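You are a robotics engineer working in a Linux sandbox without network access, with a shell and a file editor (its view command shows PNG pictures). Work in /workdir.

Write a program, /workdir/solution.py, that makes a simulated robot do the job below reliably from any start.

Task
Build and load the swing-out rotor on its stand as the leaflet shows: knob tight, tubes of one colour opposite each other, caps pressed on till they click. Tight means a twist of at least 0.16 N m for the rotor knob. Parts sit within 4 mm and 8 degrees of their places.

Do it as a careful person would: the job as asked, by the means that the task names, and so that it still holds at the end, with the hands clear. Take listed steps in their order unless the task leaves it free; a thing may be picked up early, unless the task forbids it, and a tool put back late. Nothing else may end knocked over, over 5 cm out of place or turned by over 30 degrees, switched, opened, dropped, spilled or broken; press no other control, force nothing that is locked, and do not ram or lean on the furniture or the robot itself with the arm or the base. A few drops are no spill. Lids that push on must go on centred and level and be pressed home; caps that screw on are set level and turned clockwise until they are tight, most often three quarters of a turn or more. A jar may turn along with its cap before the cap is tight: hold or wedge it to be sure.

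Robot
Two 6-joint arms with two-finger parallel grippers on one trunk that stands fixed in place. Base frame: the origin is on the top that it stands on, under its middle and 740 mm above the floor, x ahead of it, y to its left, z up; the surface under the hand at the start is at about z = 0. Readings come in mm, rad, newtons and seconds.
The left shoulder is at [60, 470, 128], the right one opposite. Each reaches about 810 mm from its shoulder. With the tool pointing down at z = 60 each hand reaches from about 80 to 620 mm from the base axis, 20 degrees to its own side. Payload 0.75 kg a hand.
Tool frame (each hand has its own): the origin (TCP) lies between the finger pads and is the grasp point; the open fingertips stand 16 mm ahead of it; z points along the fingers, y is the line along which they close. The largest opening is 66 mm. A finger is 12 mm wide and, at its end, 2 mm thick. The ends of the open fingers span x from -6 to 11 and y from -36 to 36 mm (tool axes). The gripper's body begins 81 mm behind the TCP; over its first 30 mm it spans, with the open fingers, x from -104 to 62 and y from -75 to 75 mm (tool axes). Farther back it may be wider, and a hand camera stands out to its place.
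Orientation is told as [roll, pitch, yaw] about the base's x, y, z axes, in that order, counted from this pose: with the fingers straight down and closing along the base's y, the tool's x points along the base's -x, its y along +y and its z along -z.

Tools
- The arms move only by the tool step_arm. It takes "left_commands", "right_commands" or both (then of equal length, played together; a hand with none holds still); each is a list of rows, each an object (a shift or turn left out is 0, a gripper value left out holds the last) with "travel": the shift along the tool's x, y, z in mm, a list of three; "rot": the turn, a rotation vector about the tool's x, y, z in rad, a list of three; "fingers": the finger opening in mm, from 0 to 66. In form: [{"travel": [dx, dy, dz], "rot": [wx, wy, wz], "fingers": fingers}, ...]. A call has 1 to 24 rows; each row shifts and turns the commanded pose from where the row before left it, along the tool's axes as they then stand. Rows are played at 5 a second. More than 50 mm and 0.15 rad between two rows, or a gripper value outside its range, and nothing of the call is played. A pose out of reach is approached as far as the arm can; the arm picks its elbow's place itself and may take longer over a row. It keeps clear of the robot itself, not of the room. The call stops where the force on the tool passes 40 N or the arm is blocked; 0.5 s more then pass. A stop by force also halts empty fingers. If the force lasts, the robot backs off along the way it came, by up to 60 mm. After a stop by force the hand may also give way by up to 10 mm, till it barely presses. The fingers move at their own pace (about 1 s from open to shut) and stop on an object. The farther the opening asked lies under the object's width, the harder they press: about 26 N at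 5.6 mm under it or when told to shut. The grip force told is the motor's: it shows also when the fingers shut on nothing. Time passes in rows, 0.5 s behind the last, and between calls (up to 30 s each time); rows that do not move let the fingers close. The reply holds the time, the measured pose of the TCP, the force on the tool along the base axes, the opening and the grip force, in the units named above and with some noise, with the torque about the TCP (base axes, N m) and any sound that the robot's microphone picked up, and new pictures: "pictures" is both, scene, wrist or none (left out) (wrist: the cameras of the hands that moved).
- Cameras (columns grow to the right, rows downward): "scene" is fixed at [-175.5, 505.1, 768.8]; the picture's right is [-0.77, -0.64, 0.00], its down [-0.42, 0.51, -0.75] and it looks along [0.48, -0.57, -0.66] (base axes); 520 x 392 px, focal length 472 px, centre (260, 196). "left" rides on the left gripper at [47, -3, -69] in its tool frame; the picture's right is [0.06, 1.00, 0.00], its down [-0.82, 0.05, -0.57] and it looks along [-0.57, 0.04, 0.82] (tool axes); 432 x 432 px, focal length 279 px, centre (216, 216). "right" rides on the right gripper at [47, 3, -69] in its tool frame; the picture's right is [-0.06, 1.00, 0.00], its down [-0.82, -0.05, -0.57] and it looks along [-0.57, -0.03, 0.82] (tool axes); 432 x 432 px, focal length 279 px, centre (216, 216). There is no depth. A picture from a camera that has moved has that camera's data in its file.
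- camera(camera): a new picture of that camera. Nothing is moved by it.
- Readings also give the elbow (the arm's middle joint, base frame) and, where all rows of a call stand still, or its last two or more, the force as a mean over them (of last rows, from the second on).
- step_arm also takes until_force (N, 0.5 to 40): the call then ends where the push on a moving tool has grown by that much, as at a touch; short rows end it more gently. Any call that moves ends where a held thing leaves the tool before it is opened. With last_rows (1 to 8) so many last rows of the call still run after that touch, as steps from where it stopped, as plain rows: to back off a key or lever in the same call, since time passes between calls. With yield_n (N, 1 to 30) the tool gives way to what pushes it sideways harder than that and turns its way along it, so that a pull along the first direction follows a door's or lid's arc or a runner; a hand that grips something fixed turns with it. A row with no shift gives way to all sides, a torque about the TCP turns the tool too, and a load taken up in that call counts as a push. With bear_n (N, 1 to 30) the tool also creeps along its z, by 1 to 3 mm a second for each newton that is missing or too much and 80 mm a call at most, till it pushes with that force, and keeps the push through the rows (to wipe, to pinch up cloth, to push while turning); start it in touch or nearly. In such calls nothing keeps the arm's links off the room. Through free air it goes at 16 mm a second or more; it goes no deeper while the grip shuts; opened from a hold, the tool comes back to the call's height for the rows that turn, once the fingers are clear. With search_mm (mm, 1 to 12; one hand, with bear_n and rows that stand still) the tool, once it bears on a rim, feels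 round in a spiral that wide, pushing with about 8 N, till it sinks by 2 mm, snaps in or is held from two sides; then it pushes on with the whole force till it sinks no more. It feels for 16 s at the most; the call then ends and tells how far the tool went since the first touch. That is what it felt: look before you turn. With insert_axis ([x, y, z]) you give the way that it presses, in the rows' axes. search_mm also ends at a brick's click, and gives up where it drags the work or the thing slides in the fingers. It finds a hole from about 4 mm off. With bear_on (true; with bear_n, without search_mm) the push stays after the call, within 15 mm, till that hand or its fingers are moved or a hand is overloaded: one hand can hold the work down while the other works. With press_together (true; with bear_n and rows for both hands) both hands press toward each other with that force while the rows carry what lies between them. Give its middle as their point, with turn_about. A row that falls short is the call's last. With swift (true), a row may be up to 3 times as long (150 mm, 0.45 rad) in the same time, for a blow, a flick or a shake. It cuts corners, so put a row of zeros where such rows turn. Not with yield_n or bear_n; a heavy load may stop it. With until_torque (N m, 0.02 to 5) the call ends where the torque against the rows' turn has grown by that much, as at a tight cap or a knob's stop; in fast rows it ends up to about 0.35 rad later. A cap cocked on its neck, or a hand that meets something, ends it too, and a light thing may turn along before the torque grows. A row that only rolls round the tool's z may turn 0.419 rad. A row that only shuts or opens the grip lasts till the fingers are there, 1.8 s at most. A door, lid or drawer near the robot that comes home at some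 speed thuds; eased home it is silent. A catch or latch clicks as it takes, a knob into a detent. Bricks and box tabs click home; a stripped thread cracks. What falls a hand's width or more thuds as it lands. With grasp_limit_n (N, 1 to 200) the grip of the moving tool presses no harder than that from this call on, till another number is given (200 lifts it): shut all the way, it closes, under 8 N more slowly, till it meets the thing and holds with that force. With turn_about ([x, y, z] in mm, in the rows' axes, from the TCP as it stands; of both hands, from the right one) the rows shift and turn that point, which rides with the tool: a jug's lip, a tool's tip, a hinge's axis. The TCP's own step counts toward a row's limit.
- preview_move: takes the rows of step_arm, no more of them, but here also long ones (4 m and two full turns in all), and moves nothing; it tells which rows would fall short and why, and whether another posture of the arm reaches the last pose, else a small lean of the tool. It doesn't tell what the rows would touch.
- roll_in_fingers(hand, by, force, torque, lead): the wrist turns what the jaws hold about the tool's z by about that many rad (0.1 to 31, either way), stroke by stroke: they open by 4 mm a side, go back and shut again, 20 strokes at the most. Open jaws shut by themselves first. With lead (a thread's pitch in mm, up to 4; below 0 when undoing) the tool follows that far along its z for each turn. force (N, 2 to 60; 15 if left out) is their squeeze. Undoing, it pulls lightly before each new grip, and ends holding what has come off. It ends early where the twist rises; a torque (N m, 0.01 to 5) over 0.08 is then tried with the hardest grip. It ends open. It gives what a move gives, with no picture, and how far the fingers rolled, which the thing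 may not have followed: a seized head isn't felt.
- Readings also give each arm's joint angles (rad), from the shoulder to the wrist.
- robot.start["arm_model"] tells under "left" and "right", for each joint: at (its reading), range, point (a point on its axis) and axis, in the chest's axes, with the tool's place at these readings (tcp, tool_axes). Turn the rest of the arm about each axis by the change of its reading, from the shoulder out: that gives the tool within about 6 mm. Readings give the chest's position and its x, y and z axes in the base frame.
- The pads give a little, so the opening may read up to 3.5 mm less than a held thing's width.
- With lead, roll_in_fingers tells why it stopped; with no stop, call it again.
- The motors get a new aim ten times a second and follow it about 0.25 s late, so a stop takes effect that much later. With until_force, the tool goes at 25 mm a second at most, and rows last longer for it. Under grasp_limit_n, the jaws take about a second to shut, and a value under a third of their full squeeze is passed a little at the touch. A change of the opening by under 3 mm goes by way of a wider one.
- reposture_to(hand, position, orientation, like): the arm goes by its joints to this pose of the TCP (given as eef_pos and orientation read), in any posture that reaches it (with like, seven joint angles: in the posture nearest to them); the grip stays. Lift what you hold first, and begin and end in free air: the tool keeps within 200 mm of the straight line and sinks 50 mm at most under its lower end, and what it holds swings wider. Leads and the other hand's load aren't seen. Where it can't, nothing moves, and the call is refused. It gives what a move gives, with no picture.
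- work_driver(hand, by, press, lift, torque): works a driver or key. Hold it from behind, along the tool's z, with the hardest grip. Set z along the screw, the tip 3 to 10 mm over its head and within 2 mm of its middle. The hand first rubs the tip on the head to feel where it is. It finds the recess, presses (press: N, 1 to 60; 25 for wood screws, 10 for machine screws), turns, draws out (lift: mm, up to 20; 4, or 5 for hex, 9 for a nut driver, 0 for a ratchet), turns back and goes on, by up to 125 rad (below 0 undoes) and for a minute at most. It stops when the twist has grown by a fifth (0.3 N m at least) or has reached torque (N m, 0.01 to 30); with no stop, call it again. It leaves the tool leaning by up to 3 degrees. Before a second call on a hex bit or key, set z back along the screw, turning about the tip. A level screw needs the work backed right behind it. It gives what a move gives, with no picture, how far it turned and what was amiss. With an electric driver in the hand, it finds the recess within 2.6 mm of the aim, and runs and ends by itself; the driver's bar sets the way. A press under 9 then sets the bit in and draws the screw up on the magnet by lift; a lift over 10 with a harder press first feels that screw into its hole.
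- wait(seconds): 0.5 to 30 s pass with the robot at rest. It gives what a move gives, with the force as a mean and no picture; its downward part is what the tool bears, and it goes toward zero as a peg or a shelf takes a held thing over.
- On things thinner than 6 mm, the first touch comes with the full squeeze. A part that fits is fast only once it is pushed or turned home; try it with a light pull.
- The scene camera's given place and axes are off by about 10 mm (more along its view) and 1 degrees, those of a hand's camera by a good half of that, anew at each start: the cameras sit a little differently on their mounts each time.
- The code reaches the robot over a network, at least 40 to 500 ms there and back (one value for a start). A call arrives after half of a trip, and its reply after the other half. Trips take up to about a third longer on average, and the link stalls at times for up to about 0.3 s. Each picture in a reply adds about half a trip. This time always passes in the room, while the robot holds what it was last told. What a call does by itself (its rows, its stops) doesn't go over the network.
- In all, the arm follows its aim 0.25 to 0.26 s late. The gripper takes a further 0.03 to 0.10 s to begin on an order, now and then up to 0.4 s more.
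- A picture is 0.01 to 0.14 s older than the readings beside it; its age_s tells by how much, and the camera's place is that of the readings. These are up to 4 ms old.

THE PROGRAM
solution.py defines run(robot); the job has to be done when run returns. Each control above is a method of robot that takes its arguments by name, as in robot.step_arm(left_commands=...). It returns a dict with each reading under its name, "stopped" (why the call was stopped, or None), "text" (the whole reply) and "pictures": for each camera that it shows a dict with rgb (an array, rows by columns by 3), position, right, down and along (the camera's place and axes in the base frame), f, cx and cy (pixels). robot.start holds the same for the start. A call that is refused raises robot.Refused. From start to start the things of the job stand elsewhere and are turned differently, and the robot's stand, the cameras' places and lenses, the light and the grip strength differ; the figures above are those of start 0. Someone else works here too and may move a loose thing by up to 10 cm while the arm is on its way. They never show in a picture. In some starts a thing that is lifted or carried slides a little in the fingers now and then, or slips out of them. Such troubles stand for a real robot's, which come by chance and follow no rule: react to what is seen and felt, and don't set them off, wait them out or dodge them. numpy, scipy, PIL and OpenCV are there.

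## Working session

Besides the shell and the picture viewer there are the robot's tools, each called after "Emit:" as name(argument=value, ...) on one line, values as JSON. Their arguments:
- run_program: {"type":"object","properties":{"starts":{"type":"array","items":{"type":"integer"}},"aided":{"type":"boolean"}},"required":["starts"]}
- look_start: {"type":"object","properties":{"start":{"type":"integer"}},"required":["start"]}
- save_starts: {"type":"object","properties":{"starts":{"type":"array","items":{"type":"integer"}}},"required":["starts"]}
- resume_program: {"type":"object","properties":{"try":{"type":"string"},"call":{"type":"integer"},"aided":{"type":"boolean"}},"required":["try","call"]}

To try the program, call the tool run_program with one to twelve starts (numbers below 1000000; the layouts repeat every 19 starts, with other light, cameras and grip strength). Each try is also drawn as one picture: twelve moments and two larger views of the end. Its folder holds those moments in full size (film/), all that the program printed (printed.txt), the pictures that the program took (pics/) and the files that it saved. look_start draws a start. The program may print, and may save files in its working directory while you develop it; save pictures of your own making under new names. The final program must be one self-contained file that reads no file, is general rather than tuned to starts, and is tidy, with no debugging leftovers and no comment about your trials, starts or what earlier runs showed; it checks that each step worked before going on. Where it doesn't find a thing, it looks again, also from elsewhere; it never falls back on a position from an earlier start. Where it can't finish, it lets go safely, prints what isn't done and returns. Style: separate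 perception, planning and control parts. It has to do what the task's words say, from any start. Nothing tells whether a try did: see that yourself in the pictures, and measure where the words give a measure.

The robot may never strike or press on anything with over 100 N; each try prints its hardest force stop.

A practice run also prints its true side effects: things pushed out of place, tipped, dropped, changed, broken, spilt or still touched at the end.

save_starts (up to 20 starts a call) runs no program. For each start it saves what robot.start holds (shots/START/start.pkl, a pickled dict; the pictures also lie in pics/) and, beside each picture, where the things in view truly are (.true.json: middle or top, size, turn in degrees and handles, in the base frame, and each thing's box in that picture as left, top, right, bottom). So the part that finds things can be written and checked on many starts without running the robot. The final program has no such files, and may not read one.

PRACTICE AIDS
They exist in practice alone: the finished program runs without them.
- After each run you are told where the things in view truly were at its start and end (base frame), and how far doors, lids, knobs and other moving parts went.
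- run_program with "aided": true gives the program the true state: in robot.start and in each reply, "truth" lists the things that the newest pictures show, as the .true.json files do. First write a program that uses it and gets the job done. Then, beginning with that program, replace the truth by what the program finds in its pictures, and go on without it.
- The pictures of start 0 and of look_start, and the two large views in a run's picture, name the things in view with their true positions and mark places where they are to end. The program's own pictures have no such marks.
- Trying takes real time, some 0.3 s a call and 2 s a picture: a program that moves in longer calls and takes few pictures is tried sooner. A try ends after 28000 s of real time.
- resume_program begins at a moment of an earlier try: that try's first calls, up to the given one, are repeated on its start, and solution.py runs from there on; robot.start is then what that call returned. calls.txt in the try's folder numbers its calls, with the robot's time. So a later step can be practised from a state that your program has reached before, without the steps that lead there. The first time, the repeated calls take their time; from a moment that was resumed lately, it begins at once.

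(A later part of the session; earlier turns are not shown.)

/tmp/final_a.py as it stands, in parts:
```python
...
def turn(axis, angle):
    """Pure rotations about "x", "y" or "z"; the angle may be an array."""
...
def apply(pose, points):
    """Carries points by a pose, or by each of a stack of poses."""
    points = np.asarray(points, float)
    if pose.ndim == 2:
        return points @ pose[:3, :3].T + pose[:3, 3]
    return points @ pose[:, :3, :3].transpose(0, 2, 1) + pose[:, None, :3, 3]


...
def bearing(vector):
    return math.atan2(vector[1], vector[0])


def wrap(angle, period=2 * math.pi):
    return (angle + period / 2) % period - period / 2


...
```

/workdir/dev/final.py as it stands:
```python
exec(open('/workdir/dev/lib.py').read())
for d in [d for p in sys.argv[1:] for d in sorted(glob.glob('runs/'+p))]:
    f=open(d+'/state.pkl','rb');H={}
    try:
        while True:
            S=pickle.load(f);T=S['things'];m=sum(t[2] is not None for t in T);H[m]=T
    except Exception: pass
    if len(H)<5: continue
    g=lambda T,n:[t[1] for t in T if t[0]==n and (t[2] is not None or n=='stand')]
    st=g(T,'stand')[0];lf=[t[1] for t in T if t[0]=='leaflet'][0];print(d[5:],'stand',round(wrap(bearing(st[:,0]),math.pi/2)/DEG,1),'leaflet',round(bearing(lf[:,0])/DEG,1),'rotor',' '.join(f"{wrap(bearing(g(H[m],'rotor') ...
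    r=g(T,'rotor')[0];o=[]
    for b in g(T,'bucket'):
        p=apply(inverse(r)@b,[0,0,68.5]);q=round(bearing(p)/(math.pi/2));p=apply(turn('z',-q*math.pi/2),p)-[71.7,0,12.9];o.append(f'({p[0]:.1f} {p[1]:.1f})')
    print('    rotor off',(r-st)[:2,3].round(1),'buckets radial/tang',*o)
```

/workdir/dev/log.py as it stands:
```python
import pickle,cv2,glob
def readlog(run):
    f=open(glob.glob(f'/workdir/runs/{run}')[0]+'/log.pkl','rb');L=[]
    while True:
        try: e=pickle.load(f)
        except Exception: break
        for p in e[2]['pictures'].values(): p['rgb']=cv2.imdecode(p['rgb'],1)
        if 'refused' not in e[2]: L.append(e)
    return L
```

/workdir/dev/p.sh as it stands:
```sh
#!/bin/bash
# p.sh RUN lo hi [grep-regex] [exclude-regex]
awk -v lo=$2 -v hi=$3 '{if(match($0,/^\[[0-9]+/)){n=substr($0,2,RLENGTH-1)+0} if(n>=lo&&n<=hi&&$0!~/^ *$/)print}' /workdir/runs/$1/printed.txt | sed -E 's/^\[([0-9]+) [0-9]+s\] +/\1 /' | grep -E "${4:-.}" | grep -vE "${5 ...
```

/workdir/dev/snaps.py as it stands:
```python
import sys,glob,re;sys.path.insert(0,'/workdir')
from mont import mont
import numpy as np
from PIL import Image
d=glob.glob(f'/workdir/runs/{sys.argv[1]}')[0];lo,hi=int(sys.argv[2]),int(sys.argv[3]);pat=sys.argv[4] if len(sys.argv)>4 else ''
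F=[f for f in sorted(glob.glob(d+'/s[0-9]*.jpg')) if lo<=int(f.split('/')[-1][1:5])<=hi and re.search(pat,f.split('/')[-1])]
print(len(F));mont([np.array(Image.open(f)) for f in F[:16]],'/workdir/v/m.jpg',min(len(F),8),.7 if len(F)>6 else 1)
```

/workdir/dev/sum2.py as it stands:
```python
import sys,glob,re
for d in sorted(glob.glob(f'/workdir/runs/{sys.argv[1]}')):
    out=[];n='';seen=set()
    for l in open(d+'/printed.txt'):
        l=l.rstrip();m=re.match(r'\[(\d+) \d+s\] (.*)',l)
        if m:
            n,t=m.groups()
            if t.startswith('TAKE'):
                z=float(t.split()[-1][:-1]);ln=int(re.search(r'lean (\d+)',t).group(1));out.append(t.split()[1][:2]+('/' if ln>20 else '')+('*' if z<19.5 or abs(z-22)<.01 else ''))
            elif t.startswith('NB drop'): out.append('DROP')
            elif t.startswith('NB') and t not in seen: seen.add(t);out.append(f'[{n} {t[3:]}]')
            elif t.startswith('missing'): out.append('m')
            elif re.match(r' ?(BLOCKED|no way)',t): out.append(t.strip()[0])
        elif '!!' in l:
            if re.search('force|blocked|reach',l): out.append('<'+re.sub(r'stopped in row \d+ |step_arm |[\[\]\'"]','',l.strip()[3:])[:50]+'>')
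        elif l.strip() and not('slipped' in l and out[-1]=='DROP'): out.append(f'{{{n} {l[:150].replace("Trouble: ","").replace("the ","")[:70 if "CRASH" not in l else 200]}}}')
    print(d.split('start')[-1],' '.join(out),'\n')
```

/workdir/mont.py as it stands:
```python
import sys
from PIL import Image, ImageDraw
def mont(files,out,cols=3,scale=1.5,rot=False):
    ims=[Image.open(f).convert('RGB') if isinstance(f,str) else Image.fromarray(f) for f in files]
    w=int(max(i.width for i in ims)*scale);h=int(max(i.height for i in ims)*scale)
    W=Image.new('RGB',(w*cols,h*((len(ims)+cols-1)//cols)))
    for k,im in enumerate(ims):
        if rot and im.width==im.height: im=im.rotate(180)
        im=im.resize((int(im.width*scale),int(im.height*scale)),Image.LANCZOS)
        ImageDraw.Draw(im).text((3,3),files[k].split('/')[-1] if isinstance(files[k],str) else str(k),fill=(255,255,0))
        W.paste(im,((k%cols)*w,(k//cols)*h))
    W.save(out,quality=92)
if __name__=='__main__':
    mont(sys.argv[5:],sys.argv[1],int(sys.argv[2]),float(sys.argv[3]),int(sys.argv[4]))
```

Emit:
run_program(starts=[93,94,99,104,97,98,100,101], aided=true)

```text
start 93: the program ran to its end; ended at 2031 s after 900 calls; force stops 0; side effects: none; picture: runs/023_start93/film.png
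truly, at the start (base frame, mm): rotor middle [495.0, 240.0, 19.0], turned 0.0 degrees; brass collar middle [233.0, -27.0, 6.0], turned 132.0 degrees; rotor bucket middle [182.0, -137.0, 45.0], turned 119.0 degrees; tube adapter middle [266.0, -404.0, 50.0], turned 32.0 degrees; red sample tube middle [248.0, 214.0, 65.0], turned -91.0 degrees; rotor bucket middle [329.0, 68.0, 45.0], turned -9.0 degrees; tube adapter middle [568.0, -424.0, 50.0], turned 91.0 degrees; blue sample tube middle [247.0, 130.0, 65.0], turned -91.0 degrees; rotor bucket middle [419.0, -251.0, 45.0], turned 52.0 degrees; tube adapter middle [219.0, -209.0, 50.0], turned -36.0 degrees; red sample tube middle [247.0, 172.0, 65.0], turned -91.0 degrees; rotor bucket middle [492.0, -255.0, 45.0], turned 0.0 degrees; tube adapter middle [596.0, -363.0, 50.0], turned 97.0 degrees; blue sample tube middle [246.0, 88.0, 65.0], turned -91.0 degrees; rotor knob middle [300.0, -95.0, 14.0], turned -170.0 degrees; bucket cap middle [134.0, -270.0, 28.0], turned -39.0 degrees
truly, at the end (base frame, mm): rotor middle [397.0, -90.0, 95.0], turned 90.0 degrees; brass collar middle [397.0, -90.0, 120.0], turned 113.0 degrees; rotor bucket middle [398.0, -161.0, 65.0], turned 90.0 degrees; tube adapter middle [326.0, -88.0, 74.0], turned -134.0 degrees; red sample tube middle [398.0, -17.0, 90.0], turned -95.0 degrees; rotor bucket middle [397.0, -18.0, 65.0], turned 89.0 degrees; tube adapter middle [397.0, -17.0, 74.0], turned 178.0 degrees; blue sample tube middle [469.0, -89.0, 90.0], turned -135.0 degrees; rotor bucket middle [469.0, -90.0, 65.0], turned 179.0 degrees; tube adapter middle [397.0, -161.0, 74.0], turned 173.0 degrees; red sample tube middle [397.0, -160.0, 90.0], turned -180.0 degrees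; rotor bucket middle [326.0, -89.0, 65.0], turned 0.0 degrees; tube adapter middle [469.0, -90.0, 74.0], turned 114.0 degrees; blue sample tube middle [327.0, -88.0, 90.0], turned -107.0 degrees; rotor knob middle [397.0, -90.0, 140.0], turned 88.0 degrees; bucket cap middle [397.0, -18.0, 130.0], turned 59.0 degrees

start 94: the program ran to its end; ended at 4534 s after 2095 calls; force stops 0; side effects: none; picture: runs/023_start94/film.png
truly, at the start (base frame, mm): rotor middle [369.0, 164.0, 19.0], turned -82.0 degrees; brass collar middle [166.0, -176.0, 6.0], turned 76.0 degrees; rotor bucket middle [374.0, -163.0, 45.0], turned 94.0 degrees; tube adapter middle [494.0, -345.0, 50.0], turned -150.0 degrees; red sample tube middle [207.0, 243.0, 65.0], turned -86.0 degrees; rotor bucket middle [103.0, -5.0, 45.0], turned 101.0 degrees; tube adapter middle [110.0, -329.0, 50.0], turned -68.0 degrees; blue sample tube middle [214.0, 160.0, 65.0], turned -86.0 degrees; rotor bucket middle [257.0, -11.0, 45.0], turned 44.0 degrees; tube adapter middle [240.0, -117.0, 50.0], turned -114.0 degrees; red sample tube middle [211.0, 201.0, 65.0], turned -86.0 degrees; rotor bucket middle [317.0, -433.0, 45.0], turned 173.0 degrees; tube adapter middle [175.0, -114.0, 50.0], turned 33.0 degrees; blue sample tube middle [217.0, 118.0, 65.0], turned -86.0 degrees; rotor knob middle [135.0, 163.0, 14.0], turned 54.0 degrees; bucket cap middle [95.0, -149.0, 28.0], turned -172.0 degrees
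truly, at the end (base frame, mm): rotor middle [347.0, -90.0, 95.0], turned 180.0 degrees; brass collar middle [347.0, -90.0, 120.0], turned 31.0 degrees; rotor bucket middle [347.0, -162.0, 65.0], turned 91.0 degrees; tube adapter middle [345.0, -19.0, 74.0], turned -161.0 degrees; red sample tube middle [344.0, -19.0, 90.0], turned -84.0 degrees; rotor bucket middle [346.0, -19.0, 65.0], turned -90.0 degrees; tube adapter middle [347.0, -162.0, 74.0], turned 24.0 degrees; blue sample tube middle [275.0, -89.0, 90.0], turned -151.0 degrees; rotor bucket middle [275.0, -89.0, 65.0], turned 179.0 degrees; tube adapter middle [419.0, -91.0, 74.0], turned 78.0 degrees; red sample tube middle [347.0, -163.0, 90.0], turned -91.0 degrees; rotor bucket middle [419.0, -91.0, 65.0], turned 0.0 degrees; tube adapter middle [275.0, -90.0, 74.0], turned -120.0 degrees; blue sample tube middle [420.0, -92.0, 90.0], turned 63.0 degrees; rotor knob middle [347.0, -90.0, 140.0], turned -67.0 degrees; bucket cap middle [419.0, -91.0, 130.0], turned -79.0 degrees

start 99: the program ran to its end; ended at 1693 s after 849 calls; force stops 0; side effects: none; picture: runs/023_start99/film.png
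truly, at the start (base frame, mm): rotor middle [311.0, 126.0, 19.0], turned -111.0 degrees; rotor bucket middle [235.0, -377.0, 45.0], turned 79.0 degrees; tube adapter middle [328.0, -499.0, 50.0], turned 144.0 degrees; red sample tube middle [105.0, 129.0, 65.0], turned -88.0 degrees; rotor bucket middle [199.0, -181.0, 19.0], turned 180.0 degrees; tube adapter middle [510.0, -480.0, 50.0], turned 22.0 degrees; blue sample tube middle [108.0, 45.0, 65.0], turned -88.0 degrees; rotor bucket middle [126.0, -183.0, 45.0], turned -83.0 degrees; tube adapter middle [255.0, -446.0, 50.0], turned -97.0 degrees; red sample tube middle [106.0, 87.0, 65.0], turned -88.0 degrees; rotor bucket middle [225.0, -57.0, 45.0], turned 128.0 degrees; tube adapter middle [372.0, -69.0, 50.0], turned 174.0 degrees; blue sample tube middle [109.0, 3.0, 65.0], turned -88.0 degrees; rotor knob middle [104.0, -105.0, 14.0], turned -47.0 degrees; bucket cap middle [251.0, -214.0, 28.0], turned 71.0 degrees; bucket cap middle [369.0, -281.0, 28.0], turned 132.0 degrees
truly, at the end (base frame, mm): rotor middle [297.0, -140.0, 95.0], turned -180.0 degrees; brass collar middle [297.0, -140.0, 120.0], turned 68.0 degrees; rotor bucket middle [225.0, -140.0, 65.0], turned 180.0 degrees; red sample tube middle [298.0, -70.0, 90.0], turned -134.0 degrees; rotor bucket middle [297.0, -213.0, 65.0], turned 89.0 degrees; tube adapter middle [225.0, -140.0, 74.0], turned 85.0 degrees; blue sample tube middle [368.0, -142.0, 90.0], turned -119.0 degrees; rotor bucket middle [297.0, -68.0, 65.0], turned -91.0 degrees; tube adapter middle [296.0, -213.0, 74.0], turned -155.0 degrees; red sample tube middle [296.0, -214.0, 90.0], turned -133.0 degrees; rotor bucket middle [368.0, -140.0, 65.0], turned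 180.0 degrees; tube adapter middle [298.0, -69.0, 74.0], turned -65.0 degrees; blue sample tube middle [225.0, -141.0, 90.0], turned -114.0 degrees; rotor knob middle [297.0, -140.0, 140.0], turned -163.0 degrees; bucket cap middle [297.0, -213.0, 130.0], turned -140.0 degrees; bucket cap middle [368.0, -140.0, 130.0], turned 11.0 degrees

start 104: the program ran to its end; ended at 2896 s after 1487 calls; force stops 0; side effects: none; picture: runs/023_start104/film.png
truly, at the start (base frame, mm): rotor middle [372.0, 141.0, 19.0], turned -5.0 degrees; brass collar middle [246.0, -101.0, 6.0], turned -109.0 degrees; rotor bucket middle [544.0, -528.0, 45.0], turned -70.0 degrees; tube adapter middle [267.0, -515.0, 50.0], turned -10.0 degrees; red sample tube middle [191.0, 116.0, 65.0], turned -114.0 degrees; rotor bucket middle [339.0, -28.0, 45.0], turned 31.0 degrees; tube adapter middle [68.0, -291.0, 50.0], turned -19.0 degrees; blue sample tube middle [157.0, 39.0, 65.0], turned -114.0 degrees; rotor bucket middle [335.0, -198.0, 45.0], turned 22.0 degrees; tube adapter middle [175.0, -354.0, 14.0], turned 104.0 degrees; red sample tube middle [174.0, 78.0, 65.0], turned -114.0 degrees; rotor bucket middle [371.0, -367.0, 45.0], turned -96.0 degrees; tube adapter middle [182.0, -413.0, 50.0], turned -144.0 degrees; blue sample tube middle [140.0, 1.0, 65.0], turned -114.0 degrees; rotor knob middle [454.0, -67.0, 14.0], turned -106.0 degrees; bucket cap middle [416.0, -536.0, 28.0], turned 56.0 degrees
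truly, at the end (base frame, mm): rotor middle [397.0, -140.0, 95.0], turned -89.0 degrees; brass collar middle [397.0, -140.0, 120.0], turned -126.0 degrees; rotor bucket middle [325.0, -141.0, 65.0], turned -179.0 degrees; tube adapter middle [398.0, -211.0, 74.0], turned -72.0 degrees; red sample tube middle [395.0, -68.0, 90.0], turned -154.0 degrees; rotor bucket middle [398.0, -211.0, 65.0], turned 91.0 degrees; tube adapter middle [395.0, -67.0, 74.0], turned -161.0 degrees; blue sample tube middle [470.0, -137.0, 90.0], turned -125.0 degrees; rotor bucket middle [394.0, -68.0, 65.0], turned 93.0 degrees; tube adapter middle [470.0, -137.0, 74.0], turned 121.0 degrees; red sample tube middle [398.0, -211.0, 90.0], turned 107.0 degrees; rotor bucket middle [469.0, -137.0, 65.0], turned 1.0 degrees; tube adapter middle [324.0, -140.0, 74.0], turned 27.0 degrees; blue sample tube middle [325.0, -140.0, 90.0], turned -108.0 degrees; rotor knob middle [397.0, -140.0, 140.0], turned 21.0 degrees; bucket cap middle [398.0, -211.0, 130.0], turned -124.0 degrees

start 97: the program ran to its end; ended at 2631 s after 1269 calls; force stops 0; side effects: none; picture: runs/023_start97/film.png
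truly, at the start (base frame, mm): rotor middle [413.0, 145.0, 19.0], turned -89.0 degrees; brass collar middle [288.0, -138.0, 6.0], turned -64.0 degrees; rotor bucket middle [230.0, -35.0, 45.0], turned 60.0 degrees; tube adapter middle [169.0, -313.0, 50.0], turned 90.0 degrees; red sample tube middle [200.0, 236.0, 65.0], turned -74.0 degrees; rotor bucket middle [362.0, -171.0, 45.0], turned 9.0 degrees; tube adapter middle [221.0, -113.0, 50.0], turned 51.0 degrees; blue sample tube middle [224.0, 155.0, 65.0], turned -74.0 degrees; rotor bucket middle [249.0, -220.0, 45.0], turned -113.0 degrees; tube adapter middle [429.0, -14.0, 50.0], turned 117.0 degrees; red sample tube middle [212.0, 195.0, 65.0], turned -74.0 degrees; rotor bucket middle [441.0, -500.0, 45.0], turned -122.0 degrees; tube adapter middle [512.0, -461.0, 50.0], turned -132.0 degrees; blue sample tube middle [235.0, 115.0, 65.0], turned -74.0 degrees; rotor knob middle [471.0, -127.0, 14.0], turned 99.0 degrees; bucket cap middle [428.0, -380.0, 28.0], turned 26.0 degrees
truly, at the end (base frame, mm): rotor middle [397.0, -90.0, 95.0], turned -179.0 degrees; brass collar middle [397.0, -90.0, 120.0], turned 43.0 degrees; rotor bucket middle [470.0, -87.0, 65.0], turned -179.0 degrees; tube adapter middle [396.0, -17.0, 74.0], turned -55.0 degrees; red sample tube middle [396.0, -16.0, 90.0], turned -132.0 degrees; rotor bucket middle [325.0, -91.0, 65.0], turned -178.0 degrees; tube adapter middle [398.0, -163.0, 74.0], turned -123.0 degrees; blue sample tube middle [470.0, -87.0, 90.0], turned -103.0 degrees; rotor bucket middle [397.0, -17.0, 65.0], turned 92.0 degrees; tube adapter middle [325.0, -91.0, 74.0], turned 75.0 degrees; red sample tube middle [397.0, -163.0, 90.0], turned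 -38.0 degrees; rotor bucket middle [398.0, -162.0, 65.0], turned 91.0 degrees; tube adapter middle [470.0, -88.0, 74.0], turned -134.0 degrees; blue sample tube middle [324.0, -92.0, 90.0], turned -69.0 degrees; rotor knob middle [397.0, -90.0, 140.0], turned 37.0 degrees; bucket cap middle [325.0, -91.0, 130.0], turned -59.0 degrees

start 98: the program ran to its end; ended at 2987 s after 1329 calls; force stops 0; side effects: none; picture: runs/023_start98/film.png
truly, at the start (base frame, mm): rotor middle [416.0, 113.0, 19.0], turned 174.0 degrees; brass collar middle [163.0, -44.0, 6.0], turned -115.0 degrees; rotor bucket middle [318.0, -574.0, 45.0], turned -46.0 degrees; tube adapter middle [357.0, -215.0, 50.0], turned 84.0 degrees; red sample tube middle [218.0, 162.0, 65.0], turned -109.0 degrees; rotor bucket middle [105.0, -259.0, 45.0], turned 1.0 degrees; tube adapter middle [486.0, -322.0, 50.0], turned -64.0 degrees; blue sample tube middle [191.0, 83.0, 65.0], turned -109.0 degrees; rotor bucket middle [447.0, -74.0, 45.0], turned 141.0 degrees; tube adapter middle [471.0, -206.0, 50.0], turned 160.0 degrees; red sample tube middle [204.0, 122.0, 65.0], turned -109.0 degrees; rotor bucket middle [258.0, -167.0, 45.0], turned 102.0 degrees; tube adapter middle [398.0, -298.0, 50.0], turned -19.0 degrees; blue sample tube middle [177.0, 43.0, 65.0], turned -109.0 degrees; rotor knob middle [173.0, -177.0, 14.0], turned -54.0 degrees; bucket cap middle [292.0, -386.0, 28.0], turned 136.0 degrees
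truly, at the end (base frame, mm): rotor middle [397.0, -140.0, 95.0], turned 90.0 degrees; brass collar middle [397.0, -140.0, 120.0], turned -160.0 degrees; rotor bucket middle [469.0, -141.0, 65.0], turned -180.0 degrees; tube adapter middle [397.0, -213.0, 74.0], turned 78.0 degrees; red sample tube middle [394.0, -67.0, 90.0], turned 175.0 degrees; rotor bucket middle [397.0, -212.0, 65.0], turned -90.0 degrees; tube adapter middle [468.0, -141.0, 74.0], turned -176.0 degrees; blue sample tube middle [467.0, -141.0, 90.0], turned -139.0 degrees; rotor bucket middle [325.0, -141.0, 65.0], turned 179.0 degrees; tube adapter middle [395.0, -67.0, 74.0], turned 150.0 degrees; red sample tube middle [397.0, -214.0, 90.0], turned -172.0 degrees; rotor bucket middle [395.0, -68.0, 65.0], turned -90.0 degrees; tube adapter middle [325.0, -141.0, 74.0], turned -123.0 degrees; blue sample tube middle [326.0, -141.0, 90.0], turned -30.0 degrees; rotor knob middle [397.0, -140.0, 140.0], turned -87.0 degrees; bucket cap middle [397.0, -213.0, 130.0], turned 60.0 degrees

start 100: the program ran to its end; ended at 2549 s after 1243 calls; force stops 0; side effects: none; picture: runs/023_start100/film.png
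truly, at the start (base frame, mm): rotor middle [350.0, 176.0, 19.0], turned 83.0 degrees; rotor bucket middle [382.0, -253.0, 45.0], turned -30.0 degrees; tube adapter middle [216.0, -54.0, 50.0], turned 23.0 degrees; red sample tube middle [136.0, 146.0, 65.0], turned -59.0 degrees; rotor bucket middle [196.0, -143.0, 45.0], turned 96.0 degrees; tube adapter middle [615.0, -384.0, 50.0], turned 15.0 degrees; blue sample tube middle [179.0, 74.0, 65.0], turned -59.0 degrees; rotor bucket middle [410.0, -349.0, 45.0], turned -85.0 degrees; tube adapter middle [63.0, -274.0, 50.0], turned 126.0 degrees; red sample tube middle [158.0, 110.0, 65.0], turned -59.0 degrees; rotor bucket middle [359.0, 3.0, 45.0], turned 105.0 degrees; tube adapter middle [497.0, -363.0, 50.0], turned 98.0 degrees; blue sample tube middle [201.0, 38.0, 65.0], turned -59.0 degrees; rotor knob middle [334.0, -361.0, 14.0], turned -71.0 degrees; bucket cap middle [204.0, -345.0, 28.0], turned -96.0 degrees; bucket cap middle [287.0, -225.0, 28.0], turned -50.0 degrees
truly, at the end (base frame, mm): rotor middle [347.0, -90.0, 95.0], turned 180.0 degrees; brass collar middle [347.0, -90.0, 120.0], turned 176.0 degrees; rotor bucket middle [348.0, -18.0, 65.0], turned 90.0 degrees; tube adapter middle [348.0, -162.0, 74.0], turned 9.0 degrees; red sample tube middle [349.0, -18.0, 90.0], turned 0.0 degrees; rotor bucket middle [348.0, -162.0, 65.0], turned -91.0 degrees; tube adapter middle [348.0, -19.0, 74.0], turned 70.0 degrees; blue sample tube middle [420.0, -89.0, 90.0], turned -105.0 degrees; rotor bucket middle [420.0, -90.0, 65.0], turned 180.0 degrees; tube adapter middle [420.0, -89.0, 74.0], turned -57.0 degrees; red sample tube middle [348.0, -161.0, 90.0], turned -105.0 degrees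; rotor bucket middle [275.0, -91.0, 65.0], turned -180.0 degrees; tube adapter middle [275.0, -91.0, 74.0], turned 144.0 degrees; blue sample tube middle [275.0, -92.0, 90.0], turned -75.0 degrees; rotor knob middle [347.0, -90.0, 140.0], turned 76.0 degrees; bucket cap middle [420.0, -90.0, 130.0], turned -145.0 degrees

start 101: the program ran to its end; ended at 1457 s after 759 calls; force stops 0; side effects: none; picture: runs/023_start101/film.png
truly, at the start (base frame, mm): rotor middle [406.0, 133.0, 19.0], turned 92.0 degrees; brass collar middle [384.0, -398.0, 6.0], turned -62.0 degrees; rotor bucket middle [142.0, -136.0, 45.0], turned 50.0 degrees; tube adapter middle [211.0, -552.0, 50.0], turned -6.0 degrees; red sample tube middle [216.0, 147.0, 65.0], turned -128.0 degrees; rotor bucket middle [372.0, -61.0, 45.0], turned -134.0 degrees; tube adapter middle [162.0, -224.0, 50.0], turned 107.0 degrees; blue sample tube middle [165.0, 81.0, 65.0], turned -128.0 degrees; rotor bucket middle [423.0, -219.0, 45.0], turned -96.0 degrees; tube adapter middle [305.0, -27.0, 50.0], turned -7.0 degrees; red sample tube middle [191.0, 114.0, 65.0], turned -128.0 degrees; rotor bucket middle [249.0, -207.0, 45.0], turned 172.0 degrees; tube adapter middle [370.0, -472.0, 50.0], turned -137.0 degrees; blue sample tube middle [139.0, 48.0, 65.0], turned -128.0 degrees; rotor knob middle [451.0, -321.0, 14.0], turned -173.0 degrees; bucket cap middle [610.0, -402.0, 28.0], turned -75.0 degrees
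truly, at the end (base frame, mm): rotor middle [397.0, -140.0, 95.0], turned 0.0 degrees; brass collar middle [397.0, -140.0, 120.0], turned 69.0 degrees; rotor bucket middle [470.0, -140.0, 65.0], turned -180.0 degrees; tube adapter middle [325.0, -140.0, 74.0], turned 113.0 degrees; red sample tube middle [395.0, -69.0, 90.0], turned -130.0 degrees; rotor bucket middle [397.0, -212.0, 65.0], turned -91.0 degrees; tube adapter middle [395.0, -68.0, 74.0], turned -10.0 degrees; blue sample tube middle [324.0, -140.0, 90.0], turned -135.0 degrees; rotor bucket middle [325.0, -139.0, 65.0], turned 0.0 degrees; tube adapter middle [470.0, -140.0, 74.0], turned -40.0 degrees; red sample tube middle [397.0, -212.0, 90.0], turned -158.0 degrees; rotor bucket middle [396.0, -68.0, 65.0], turned -89.0 degrees; tube adapter middle [396.0, -212.0, 74.0], turned 146.0 degrees; blue sample tube middle [470.0, -140.0, 90.0], turned -156.0 degrees; rotor knob middle [397.0, -140.0, 140.0], turned 26.0 degrees; bucket cap middle [470.0, -140.0, 130.0], turned -42.0 degrees
```

```bash
cd /workdir; python dev/sum2.py '023*'; grep -ah KNOB runs/023_start9[3-8]/printed.txt | cut -c1-150 | sed "s/'//g; s/brass collar/col/; s/rotor knob/knob/" | head -24
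```

```text
100 bu* ro ca* DROP [214 ok cap[161,-367,22]t93] ca/* co kn bu {333 bucket slipped out of fingers} [414 ok cap[123,-46,22]t93] bu bu bu DROP [559 ok buc[210,-196,19]t90] [559 TUG bucket (210.1 -197.2 18.2) right (-40.0 -69.3 2.0) -1.01] [648 ok buc[179,-262,19]t90] bu/* bu bu ad ad ad ad DROP ad re bl bl re [1014 TUG cap (122.6 -46.8 21.3) right (-0.0 -80.0 2.0) -3.54] [1104 ok cap[123,-127,22]t93] ca/* ca ca/ ca ca {1241 The rotor is built and loaded.} {1241 real 2139 cpu 447 MB 604} 

101 bu* bu* ca* ro co kn bu bu bu bu ad ad ad ad bl re [480 lined up badly (-4.9 -0.4 -25.4)] re bl DROP bl ca ca B ca ca {757 The rotor is built and loaded.} {757 real 1364 cpu 229 MB 295} 

104 [79 ok ada[175,-354,14]t90] bu* bu* kn* ro co DROP [257 ok col[244,-214,6]t180] co kn bu bu bu bu DROP [518 ok col[397,-140,120]t180] bu DROP [609 ok col[397,-139,120]t180] bu [636 TUG adapter (176.4 -355.0 14.1) right (69.3 40.0 2.0) -3.21] [726 ok ada[245,-307,14]t90] ad/ ad ad ad re DROP bl bl re DROP [1069 ok red[190,-392,9]t88] [1069 TUG red tube (191.3 -393.0 9.3) right (69.3 40.0 2.0) -2.81] [1158 ok red[260,-351,9]t88] re/ ca DROP ca/ ca ca {1338 fingers missed cap} ca ca {1485 The rotor is built and loaded.} {1485 real 2337 cpu 413 MB 496} 

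93 kn* ro {108 fingers missed rotor} ro co kn bu DROP bu bu bu bu ad ad ad ad re bl bl re ca DROP ca ca ca ca {898 The rotor is built and loaded.} {898 real 1645 cpu 278 MB 298} 

94 ad* bu* ro co kn* kn {199 knob slipped out of fingers} kn bu B bu {399 bucket slipped out of fingers} [480 ok buc[224,-68,19]t90] [480 TUG bucket (224.4 -66.4 18.7) left (-40.0 69.3 2.0) -0.64] [570 ok buc[175,5,19]t90] bu/* bu/ bu DROP [711 ok buc[411,-237,43]t47] bu bu/ DROP [829 ok buc[353,-189,19]t90] bu/* bu/* {859 bucket slipped out of fingers} [940 ok buc[493,-462,19]t90] bu/* bu/ ad ad DROP [1105 ok ada[199,-247,14]t90] [1105 ok ada[306,-217,14]t90] [1105 TUG adapter (307.2 -215.1 14.3) right (-43.3 25.0 2.0) 0.73] [1197 ok ada[262,-190,14]t90] ad/* ad/* ad/ ad ad/ re re {1345 red tube is not where it was} re bl DROP re bl DROP [1655 MISS blu[219,119,65]t9] [1655 PHANTOM blue tube [230. 127.  64.]] bl B B B B B {1741 blue tube does not sit right} [1819 ok blu[464,-137,9]t88] bl/* bl/ ca ca ca ca DROP [2039 ok cap[435,-331,22]t93] ca/* ca/ {2093 The rotor is built and loaded.} {2093 real 3530 cpu 674 MB 595} 

97 ad* bu* DROP [191 ok buc[379,-197,19]t90] bu/* kn* co* ro co {286 fingers missed collar} co kn DROP kn bu bu bu bu ad ad ad ad re bl bl re ca DROP ca DROP [1031 TUG cap (202.4 -411.7 21.7) right (69.3 40.0 2.0) -3.60] ca/* ca B ca/ ca ca {1267 The rotor is built and loaded.} {1267 real 2106 cpu 389 MB 471} 

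98 ad* ad* DROP [190 ok ada[410,-264,14]t90] bu* ro co kn DROP [351 ok ada[417,-282,14]t90] [351 ok kno[488,-169,14]t180] [351 TUG knob (487.0 -172.5 14.4) right (-25.0 -43.3 2.0) 1.36] [440 ok kno[464,-210,14]t180] ad* ad/* ad* kn/* [521 TUG knob (175.6 -204.8 19.0) right (25.0 -43.3 2.0) 1.49] [621 ok ada[131,-117,14]t90] [621 ok kno[203,-249,19]t90] kn/* kn/* kn bu bu bu bu [823 TUG adapter (129.7 -117.1 14.1) right (-40.0 -69.3 2.0) -2.34] [912 ok ada[91,-183,14]t90] ad ad/ ad ad bl re re {1075 a pose is out of right arm's reach} re bl ca ca ca ca {1327 The rotor is built and loaded.} {1327 real 2572 cpu 584 MB 643} 

99 m [86 ok buc[199,-181,19]t90] bu* ca* bu/* ro co DROP co kn bu bu bu bu ad ad DROP ad ad ad re bl bl re ca ca ca ca {847 The rotor is built and loaded.} {847 real 1514 cpu 304 MB 468} 

[283 586s] KNOB -0.35 -63.19 [(rotor, 90.0, 95.0), (col, 113.0, 120.0), (knob, 94.0, 140.0)]
[285 588s] KNOB 0.35 -63.10 [(rotor, 90.0, 95.0), (col, 113.0, 120.0), (knob, 94.0, 140.0)]
[287 590s] KNOB 0.38 -61.59 [(rotor, 90.0, 95.0), (col, 113.0, 120.0), (knob, 93.0, 140.0)]
[289 591s] KNOB 0.41 -59.44 [(rotor, 90.0, 95.0), (col, 113.0, 120.0), (knob, 90.0, 140.0)]
[291 593s] KNOB 0.40 -57.39 [(rotor, 90.0, 95.0), (col, 113.0, 120.0), (knob, 88.0, 140.0)]
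[293 595s] KNOB 0.81 -56.13 [(rotor, 90.0, 95.0), (col, 113.0, 120.0), (knob, 88.0, 140.0)]
[333 673s] KNOB -0.36 -58.33 [(rotor, -179.0, 95.0), (col, 33.0, 120.0), (knob, -58.0, 140.0)]
[335 675s] KNOB 0.36 -58.22 [(rotor, -179.0, 95.0), (col, 33.0, 120.0), (knob, -58.0, 140.0)]
[337 677s] KNOB 0.34 -56.31 [(rotor, -179.0, 95.0), (col, 33.0, 120.0), (knob, -60.0, 140.0)]
[339 679s] KNOB 0.33 -54.42 [(rotor, -179.0, 95.0), (col, 33.0, 120.0), (knob, -62.0, 140.0)]
[341 681s] KNOB 0.37 -52.14 [(rotor, -179.0, 95.0), (col, 33.0, 120.0), (knob, -64.0, 140.0)]
[343 683s] KNOB 0.41 -50.53 [(rotor, -179.0, 95.0), (col, 33.0, 120.0), (knob, -66.0, 140.0)]
[345 684s] KNOB 0.61 -48.72 [(rotor, -179.0, 95.0), (col, 33.0, 120.0), (knob, -67.0, 140.0)]
[529 962s] KNOB -0.32 -73.03 [(rotor, -179.0, 95.0), (col, 43.0, 120.0), (knob, 46.0, 140.0)]
[531 964s] KNOB 0.33 -73.05 [(rotor, -179.0, 95.0), (col, 43.0, 120.0), (knob, 46.0, 140.0)]
[533 965s] KNOB 0.36 -71.11 [(rotor, -179.0, 95.0), (col, 43.0, 120.0), (knob, 44.0, 140.0)]
[535 967s] KNOB 0.40 -68.74 [(rotor, -179.0, 95.0), (col, 43.0, 120.0), (knob, 41.0, 140.0)]
[537 969s] KNOB 0.34 -67.02 [(rotor, -179.0, 95.0), (col, 43.0, 120.0), (knob, 40.0, 140.0)]
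[539 971s] KNOB 0.39 -65.09 [(rotor, -179.0, 95.0), (col, 43.0, 120.0), (knob, 38.0, 140.0)]
[541 972s] KNOB 0.52 -63.17 [(rotor, -179.0, 95.0), (col, 43.0, 120.0), (knob, 37.0, 140.0)]
[708 1608s] KNOB -0.34 -72.76 [(rotor, 91.0, 95.0), (col, -159.0, 120.0), (knob, -83.0, 140.0)]
[710 1610s] KNOB 0.33 -72.87 [(rotor, 91.0, 95.0), (col, -159.0, 120.0), (knob, -83.0, 140.0)]
[712 1612s] KNOB 0.37 -70.85 [(rotor, 91.0, 95.0), (col, -159.0, 120.0), (knob, -85.0, 140.0)]
[714 1614s] KNOB 0.41 -68.85 [(rotor, 91.0, 95.0), (col, -159.0, 120.0), (knob, -87.0, 140.0)]
```

```bash
cd /workdir && cat > /tmp/dev.py <<'E'
exec(open('/workdir/dev/lib.py').read())
import re
for run in sys.argv[1:]:
    L=readlog(run);txt=open(f'runs/{run}/printed.txt').read()
    calls=[(int(a),b) for a,b in re.findall(r'\[(\d+) \d+s\]  SETTLE (\w+)',txt)]
    takes=[int(a) for a in re.findall(r'\[(\d+) \d+s\] TAKE',txt)]+[calls[-1][0]]
    T={};out=[];last=None
    for n,e in enumerate(L):
        tr=e[2].get('truth') or []
        if not e[2]['pictures']: continue
        for t in tr:
            if t['name']=='rotor' and t['centre'][2]==95: T['c']=np.array(t['centre'][:2]);T['r']=round(wrap(t['yaw'],90))
            if t['name']=='rotor bucket' and t['centre'][2]==65 and 'c' in T:
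                d=np.array(t['centre'][:2])-T['c'];q=round(bearing(d)/(math.pi/2))%4
                T[q]=round(apply(turn('z',-q*math.pi/2),[*d,0])[1])
        k=[b for a,b in calls if a==n]
        if k and 'r' in T:
            s=f"{T['r']}|"+','.join(str(T.get(q,'.')) for q in range(4))
            out.append(k[-1][:2]+('' if s==last else ':'+s));last=s
    print(run,' '.join(out))
    print('   skews',re.findall(r'(?i)skew (\S+)',txt))
E
OMP_NUM_THREADS=1 python /tmp/dev.py $(ls runs | grep ^023); python dev/final.py '023*' | grep off
```

```text
023_start100 ro:0|.,.,.,. co kn bu:0|.,0,.,. bu:0|-1,0,.,. bu:-1|-1,-1,-1,. bu:-1|-1,-1,-1,0 ad:-1|-1,-2,-1,0 ad ad:-1|-1,-2,0,0 ad:0|0,-2,0,1 re bl bl re ca:0|0,-2,1,1 ca:0|0,-1,1,1 ca:0|0,-2,1,1 ca:0|0,-1,1,1 ca
   skews ['-0.63', '-0.74', '-0.33', '-0.50', '-0.35']
023_start101 ro:0|.,.,.,. co kn bu:0|2,.,.,. bu:0|2,0,.,. bu:0|1,0,.,0 bu:0|1,0,-1,0 ad:0|0,0,-1,-1 ad:0|1,1,0,0 ad ad:0|0,1,-1,0 bl:0|1,1,-1,0 re re bl:0|1,1,0,0 ca ca:0|0,1,0,0 ca ca:0|0,1,-1,0 ca
   skews ['-0.10', '-0.30', '0.15', '-0.00', '-0.10']
023_start104 ro:0|.,.,.,. co:1|.,.,.,. kn bu:1|1,.,.,. bu:1|1,2,.,. bu:1|1,2,.,0 bu:-2|-2,-2,-2,-3 ad ad:0|0,0,0,-1 ad:-1|-1,-1,-1,-3 ad:-3|-4,-3,-5,-5 bl bl re ca:-2|-3,-2,-4,-4 ca:-1|0,0,-2,-2 ca:-1|0,-1,-2,-2 ca:1|3,3,1,1 ca
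   skews ['-3.42', '-2.69', '-0.97', '-1.16', '1.13']
023_start93 ro:0|.,.,.,. co kn bu:0|.,-1,.,. bu:0|-2,-2,.,. bu:0|-1,-2,0,. bu:0|-1,-1,0,2 ad:2|2,4,2,4 ad:2|3,4,2,4 ad ad re:2|3,3,2,4 bl bl re ca:1|2,2,0,3 ca:0|0,1,-1,1 ca:0|0,0,-1,1 ca ca
   skews ['2.19', '1.25', '0.13', '0.03', '0.04']
023_start94 ro:1|.,.,.,. co kn bu:1|.,1,.,. bu:3|.,3,3,. bu:3|5,3,3,. bu:4|6,4,4,6 ad:4|6,6,4,6 ad ad ad re re:4|6,6,4,4 re bl:-2|-4,-2,-3,-4 bl bl ca:0|-1,2,1,0 ca:1|0,2,1,0 ca:0|-1,1,0,-1 ca:0|-1,1,-1,0 ca
   skews ['-3.11', '-0.51', '-0.30', '-0.86', '-0.94']
023_start97 ro:1|.,.,.,. co kn bu:1|.,0,.,. bu:0|2,-1,.,. bu:0|1,-1,-1,. bu:0|1,-1,-1,0 ad ad:0|2,-1,-1,0 ad ad:0|1,-2,-1,-1 re:-1|1,-2,-2,-2 bl bl:-1|1,-2,-1,-2 re ca:0|2,-1,0,0 ca:1|3,0,1,1 ca ca ca
   skews ['-1.73', '-0.56', '0.15', '0.05', '0.11']
023_start98 ro:0|.,.,.,. co kn:1|.,.,.,. kn bu:1|1,.,.,. bu:3|3,4,.,. bu:2|2,4,.,2 bu:2|2,3,4,2 ad:2|1,3,3,1 ad ad ad bl:1|0,3,3,1 re re bl ca:0|-1,1,1,-1 ca:0|-1,1,1,0 ca:0|-1,1,2,0 ca:0|-1,2,1,0 kn
   skews ['1.59', '0.35', '0.61', '0.64', '0.87']
023_start99 ro:0|.,.,.,. co kn bu:0|.,0,.,. bu:0|-1,-1,.,. bu:0|-1,-1,0,. bu:0|-1,0,0,0 ad ad:0|0,0,0,0 ad ad re bl bl re ca ca ca ca bu
   skews ['-0.18', '-0.24', '-0.15', '-0.18', '-0.14']
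    rotor off [0.1 0.1] buckets radial/tang (-1.0 -1.3) (0.5 1.2) (0.6 -3.8) (0.2 1.5)
    rotor off [-0.   0.3] buckets radial/tang (0.7 -0.5) (0.7 1.2) (-3.5 -0.4) (0.0 0.5)
    rotor off [-0.3  0.3] buckets radial/tang (0.8 -0.6) (2.1 0.7) (-0.1 -0.3) (0.3 -0.9)
    rotor off [-0.1  0. ] buckets radial/tang (0.5 -0.0) (-0.1 1.3) (-0.5 -1.3) (5.0 2.1)
    rotor off [ 0.2 -0.5] buckets radial/tang (-0.0 -2.5) (0.0 1.1) (-0.0 -1.5) (-3.8 -0.3)
    rotor off [ 0. -0.] buckets radial/tang (0.2 -1.2) (1.2 0.6) (0.9 -0.9) (0.2 0.1)
    rotor off [0.3 0.2] buckets radial/tang (0.3 1.2) (-0.2 2.2) (1.0 -0.8) (-0.3 0.4)
    rotor off [-0.2 -0.5] buckets radial/tang (3.5 0.4) (-0.4 -0.6) (-0.9 0.0) (2.7 2.0)
```

```bash
cd /workdir && W=150 dev/p.sh 023_start94 1655 1742 | grep -v -e others -e seat | head -42; W=150 dev/p.sh 023_start98 1050 1076 | grep -v -e others -e seat; python dev/snaps.py 023_start94 1655 1690
```

```text
1655 SETTLE blue tube (0.4 0.5 -0.6) 0.20 0.35 282
1655 STOCK [('cap', 354, -253, 27, 0), ('cap', 400, -381, 26, 0), ('cap', 95, -147, 28, 0), ('cap', 180, -315, 27, 0), ('blue tube', 230, 127, 64, 4)]
1655 NB MISS blu[219,119,65]t9
1655 NB PHANTOM blue tube [230. 127.  64.]
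1655 TAKE blue tube (230.0 127.5 63.8) lean 4 right tilt 30 cost 2.29 to (419.9 -82.7 29.6)
1659 refit (-1.0 0.2 -0.0 -0.1 0.4 -0.0) 0.54 52
1662 at grasp (1.3 -0.4 -0.7 -0.1 0.1 -0.1)
1663 closed 21.30 33.20 (0.5 0.7 -0.4 0.0 0.1 -0.0)
1667 held (14.3 0.5 -10.2 -0.1 8.9 0.2) 0.48 85 20.80
1671 held (-5.6 0.7 4.3 -0.2 -3.7 0.3) 0.53 87 20.80
1672 moved 135.70 (-0.2 -0.1 0.5 -0.2 -0.1 0.2) F [-4.2, -6.1, -3.9]
1673 moved 127.70 (0.6 -0.4 1.1 -0.2 -0.1 0.0) F [4.8, 7.3, 3.0]
1674 moved 112.70 (0.9 -0.3 1.6 0.1 -0.2 -0.4) F [3.0, 7.7, 2.5]
1675 moved 45.70 (-3.1 12.1 5.7 1.6 -0.5 0.5) F [0.8, 5.5, 5.5]
1676 moved 31.70 (-3.7 14.7 7.5 2.2 -0.6 0.9) F [0.7, 5.4, 5.8]
1676 BLOCKED
1677 moved 143.70 (0.3 -1.2 -1.6 -0.2 -0.1 -0.0) F [-5.0, -6.1, -2.7]
1680 held (-10.8 0.2 6.9 -0.1 -6.7 0.1) 0.51 91 20.80
1684 held (1.0 0.4 -0.7 -0.2 0.6 0.2) 0.42 92 20.80
1685 moved 135.80 (0.8 -0.0 0.8 0.3 -0.0 -0.4) F [5.5, 7.0, 1.8]
1686 moved 127.80 (-0.1 0.5 -1.0 0.1 0.0 -0.2) F [6.2, 6.7, 2.3]
1687 moved 112.80 (-0.6 0.7 0.9 0.1 0.0 0.2) F [3.9, 8.0, 2.3]
1688 moved 45.80 (-7.2 19.0 9.8 2.3 -0.6 1.4) F [0.8, 6.9, 7.0]
1688 BLOCKED
1689 moved 143.80 (-0.8 -0.7 -2.0 0.0 0.0 0.4) F [-3.6, -5.4, -4.4]
1692 held (-6.4 -0.2 3.3 -0.0 -3.5 -0.0) 0.41 94 21.20
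1693 moved 135.80 (-1.3 0.5 1.0 -0.2 0.0 0.2) F [-5.4, -6.9, -4.1]
1694 moved 127.80 (1.0 0.9 0.5 0.3 0.2 -0.0) F [5.7, 8.6, 3.4]
1695 moved 143.80 (0.1 0.4 -0.5 -0.1 0.2 0.2) F [-0.9, -2.6, -1.4]
1696 moved 135.80 (1.3 1.2 0.4 0.1 -0.2 0.2) F [6.1, 7.0, 2.9]
1697 moved 127.80 (-0.2 -0.0 0.2 0.1 -0.2 0.0) F [5.7, 8.1, 3.1]
1698 moved 112.80 (-0.3 0.1 0.8 0.2 -0.2 -0.0) F [5.7, 7.9, 3.1]
1699 moved 45.80 (24.4 5.7 42.9 3.9 -4.8 -0.8) F [4.1, 2.9, 29.1]
1699 BLOCKED
1700 moved 143.80 (-1.6 0.1 0.3 0.2 0.3 0.2) F [-5.4, -6.6, -5.0]
1703 held (16.1 0.8 -12.7 -0.3 10.0 0.4) 0.45 85 20.10
1707 held (0.4 0.9 -0.0 -0.2 -0.2 0.4) 0.47 81 20.10
1708 moved 135.90 (-0.4 0.8 -1.5 -0.0 0.0 0.3) F [-0.7, -1.9, 0.5]
1709 moved 127.90 (0.2 0.3 0.8 0.1 -0.0 -0.3) F [3.0, 5.5, 2.7]
1710 moved 112.90 (-0.3 0.9 0.7 0.2 -0.0 0.2) F [4.4, 6.6, 1.9]
1711 moved 45.90 (-6.0 20.3 11.0 2.5 -1.0 1.4) F [1.7, 7.8, 7.0]
1711 BLOCKED
1050 moved 128.10 (1.1 -0.9 -0.7 -0.1 -0.2 0.1) F [2.3, 3.2, 2.0]
1051 moved 144.10 (0.9 -0.1 1.7 -0.1 -0.4 -0.3) F [-3.7, -7.3, -2.7]
1052 moved 136.10 (-0.2 0.8 2.1 0.1 -0.0 0.1) F [4.3, 6.8, 2.0]
1053 moved 128.10 (0.0 1.2 2.0 0.4 0.2 0.0) F [4.1, 6.4, 2.2]
1054 moved 113.10 (-0.1 -0.1 -1.0 0.2 0.1 -0.3) F [1.4, 3.6, 0.8]
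1055 moved 46.10 (-1.6 0.6 -1.1 -0.1 0.3 0.1) F [-0.1, 1.3, 1.4]
1056 moved 32.10 (-2.1 0.5 -1.0 -0.1 0.3 0.3) F [-1.1, 0.9, 2.3]
1058 held (3.4 -0.1 -3.5 0.0 2.8 -0.1) 0.66 29 19.50
1063 SETTLE red tube (-0.8 0.4 -0.2) 0.33 0.77 70
1063 TAKE red tube (205.0 122.2 64.6) lean 2 right tilt 20 cost 1.80 to (395.9 -215.9 30.5)
1067 refit (-1.3 -0.8 -0.0 -0.4 0.5 0.0) 0.81 58
1070 at grasp (0.4 1.6 3.6 0.0 -0.1 0.1)
1071 closed 20.10 32.70 (0.8 2.1 3.3 0.2 0.2 -0.1)
1071 TROUBLE in hand a pose is out of the right arm's reach
1073 moved 14.10 (-0.4 0.2 3.2 0.2 0.1 -0.2) F [1.6, 8.3, 1.2]
1074 moved 4.10 (0.1 0.0 0.5 0.1 0.1 0.0) F [-2.1, -5.1, -2.3]
1075 moved -5.90 (1.7 4.1 10.1 1.3 -0.3 0.0) F [1.6, 4.1, 11.9]
Trouble: a pose is out of the right arm's reach
6
```

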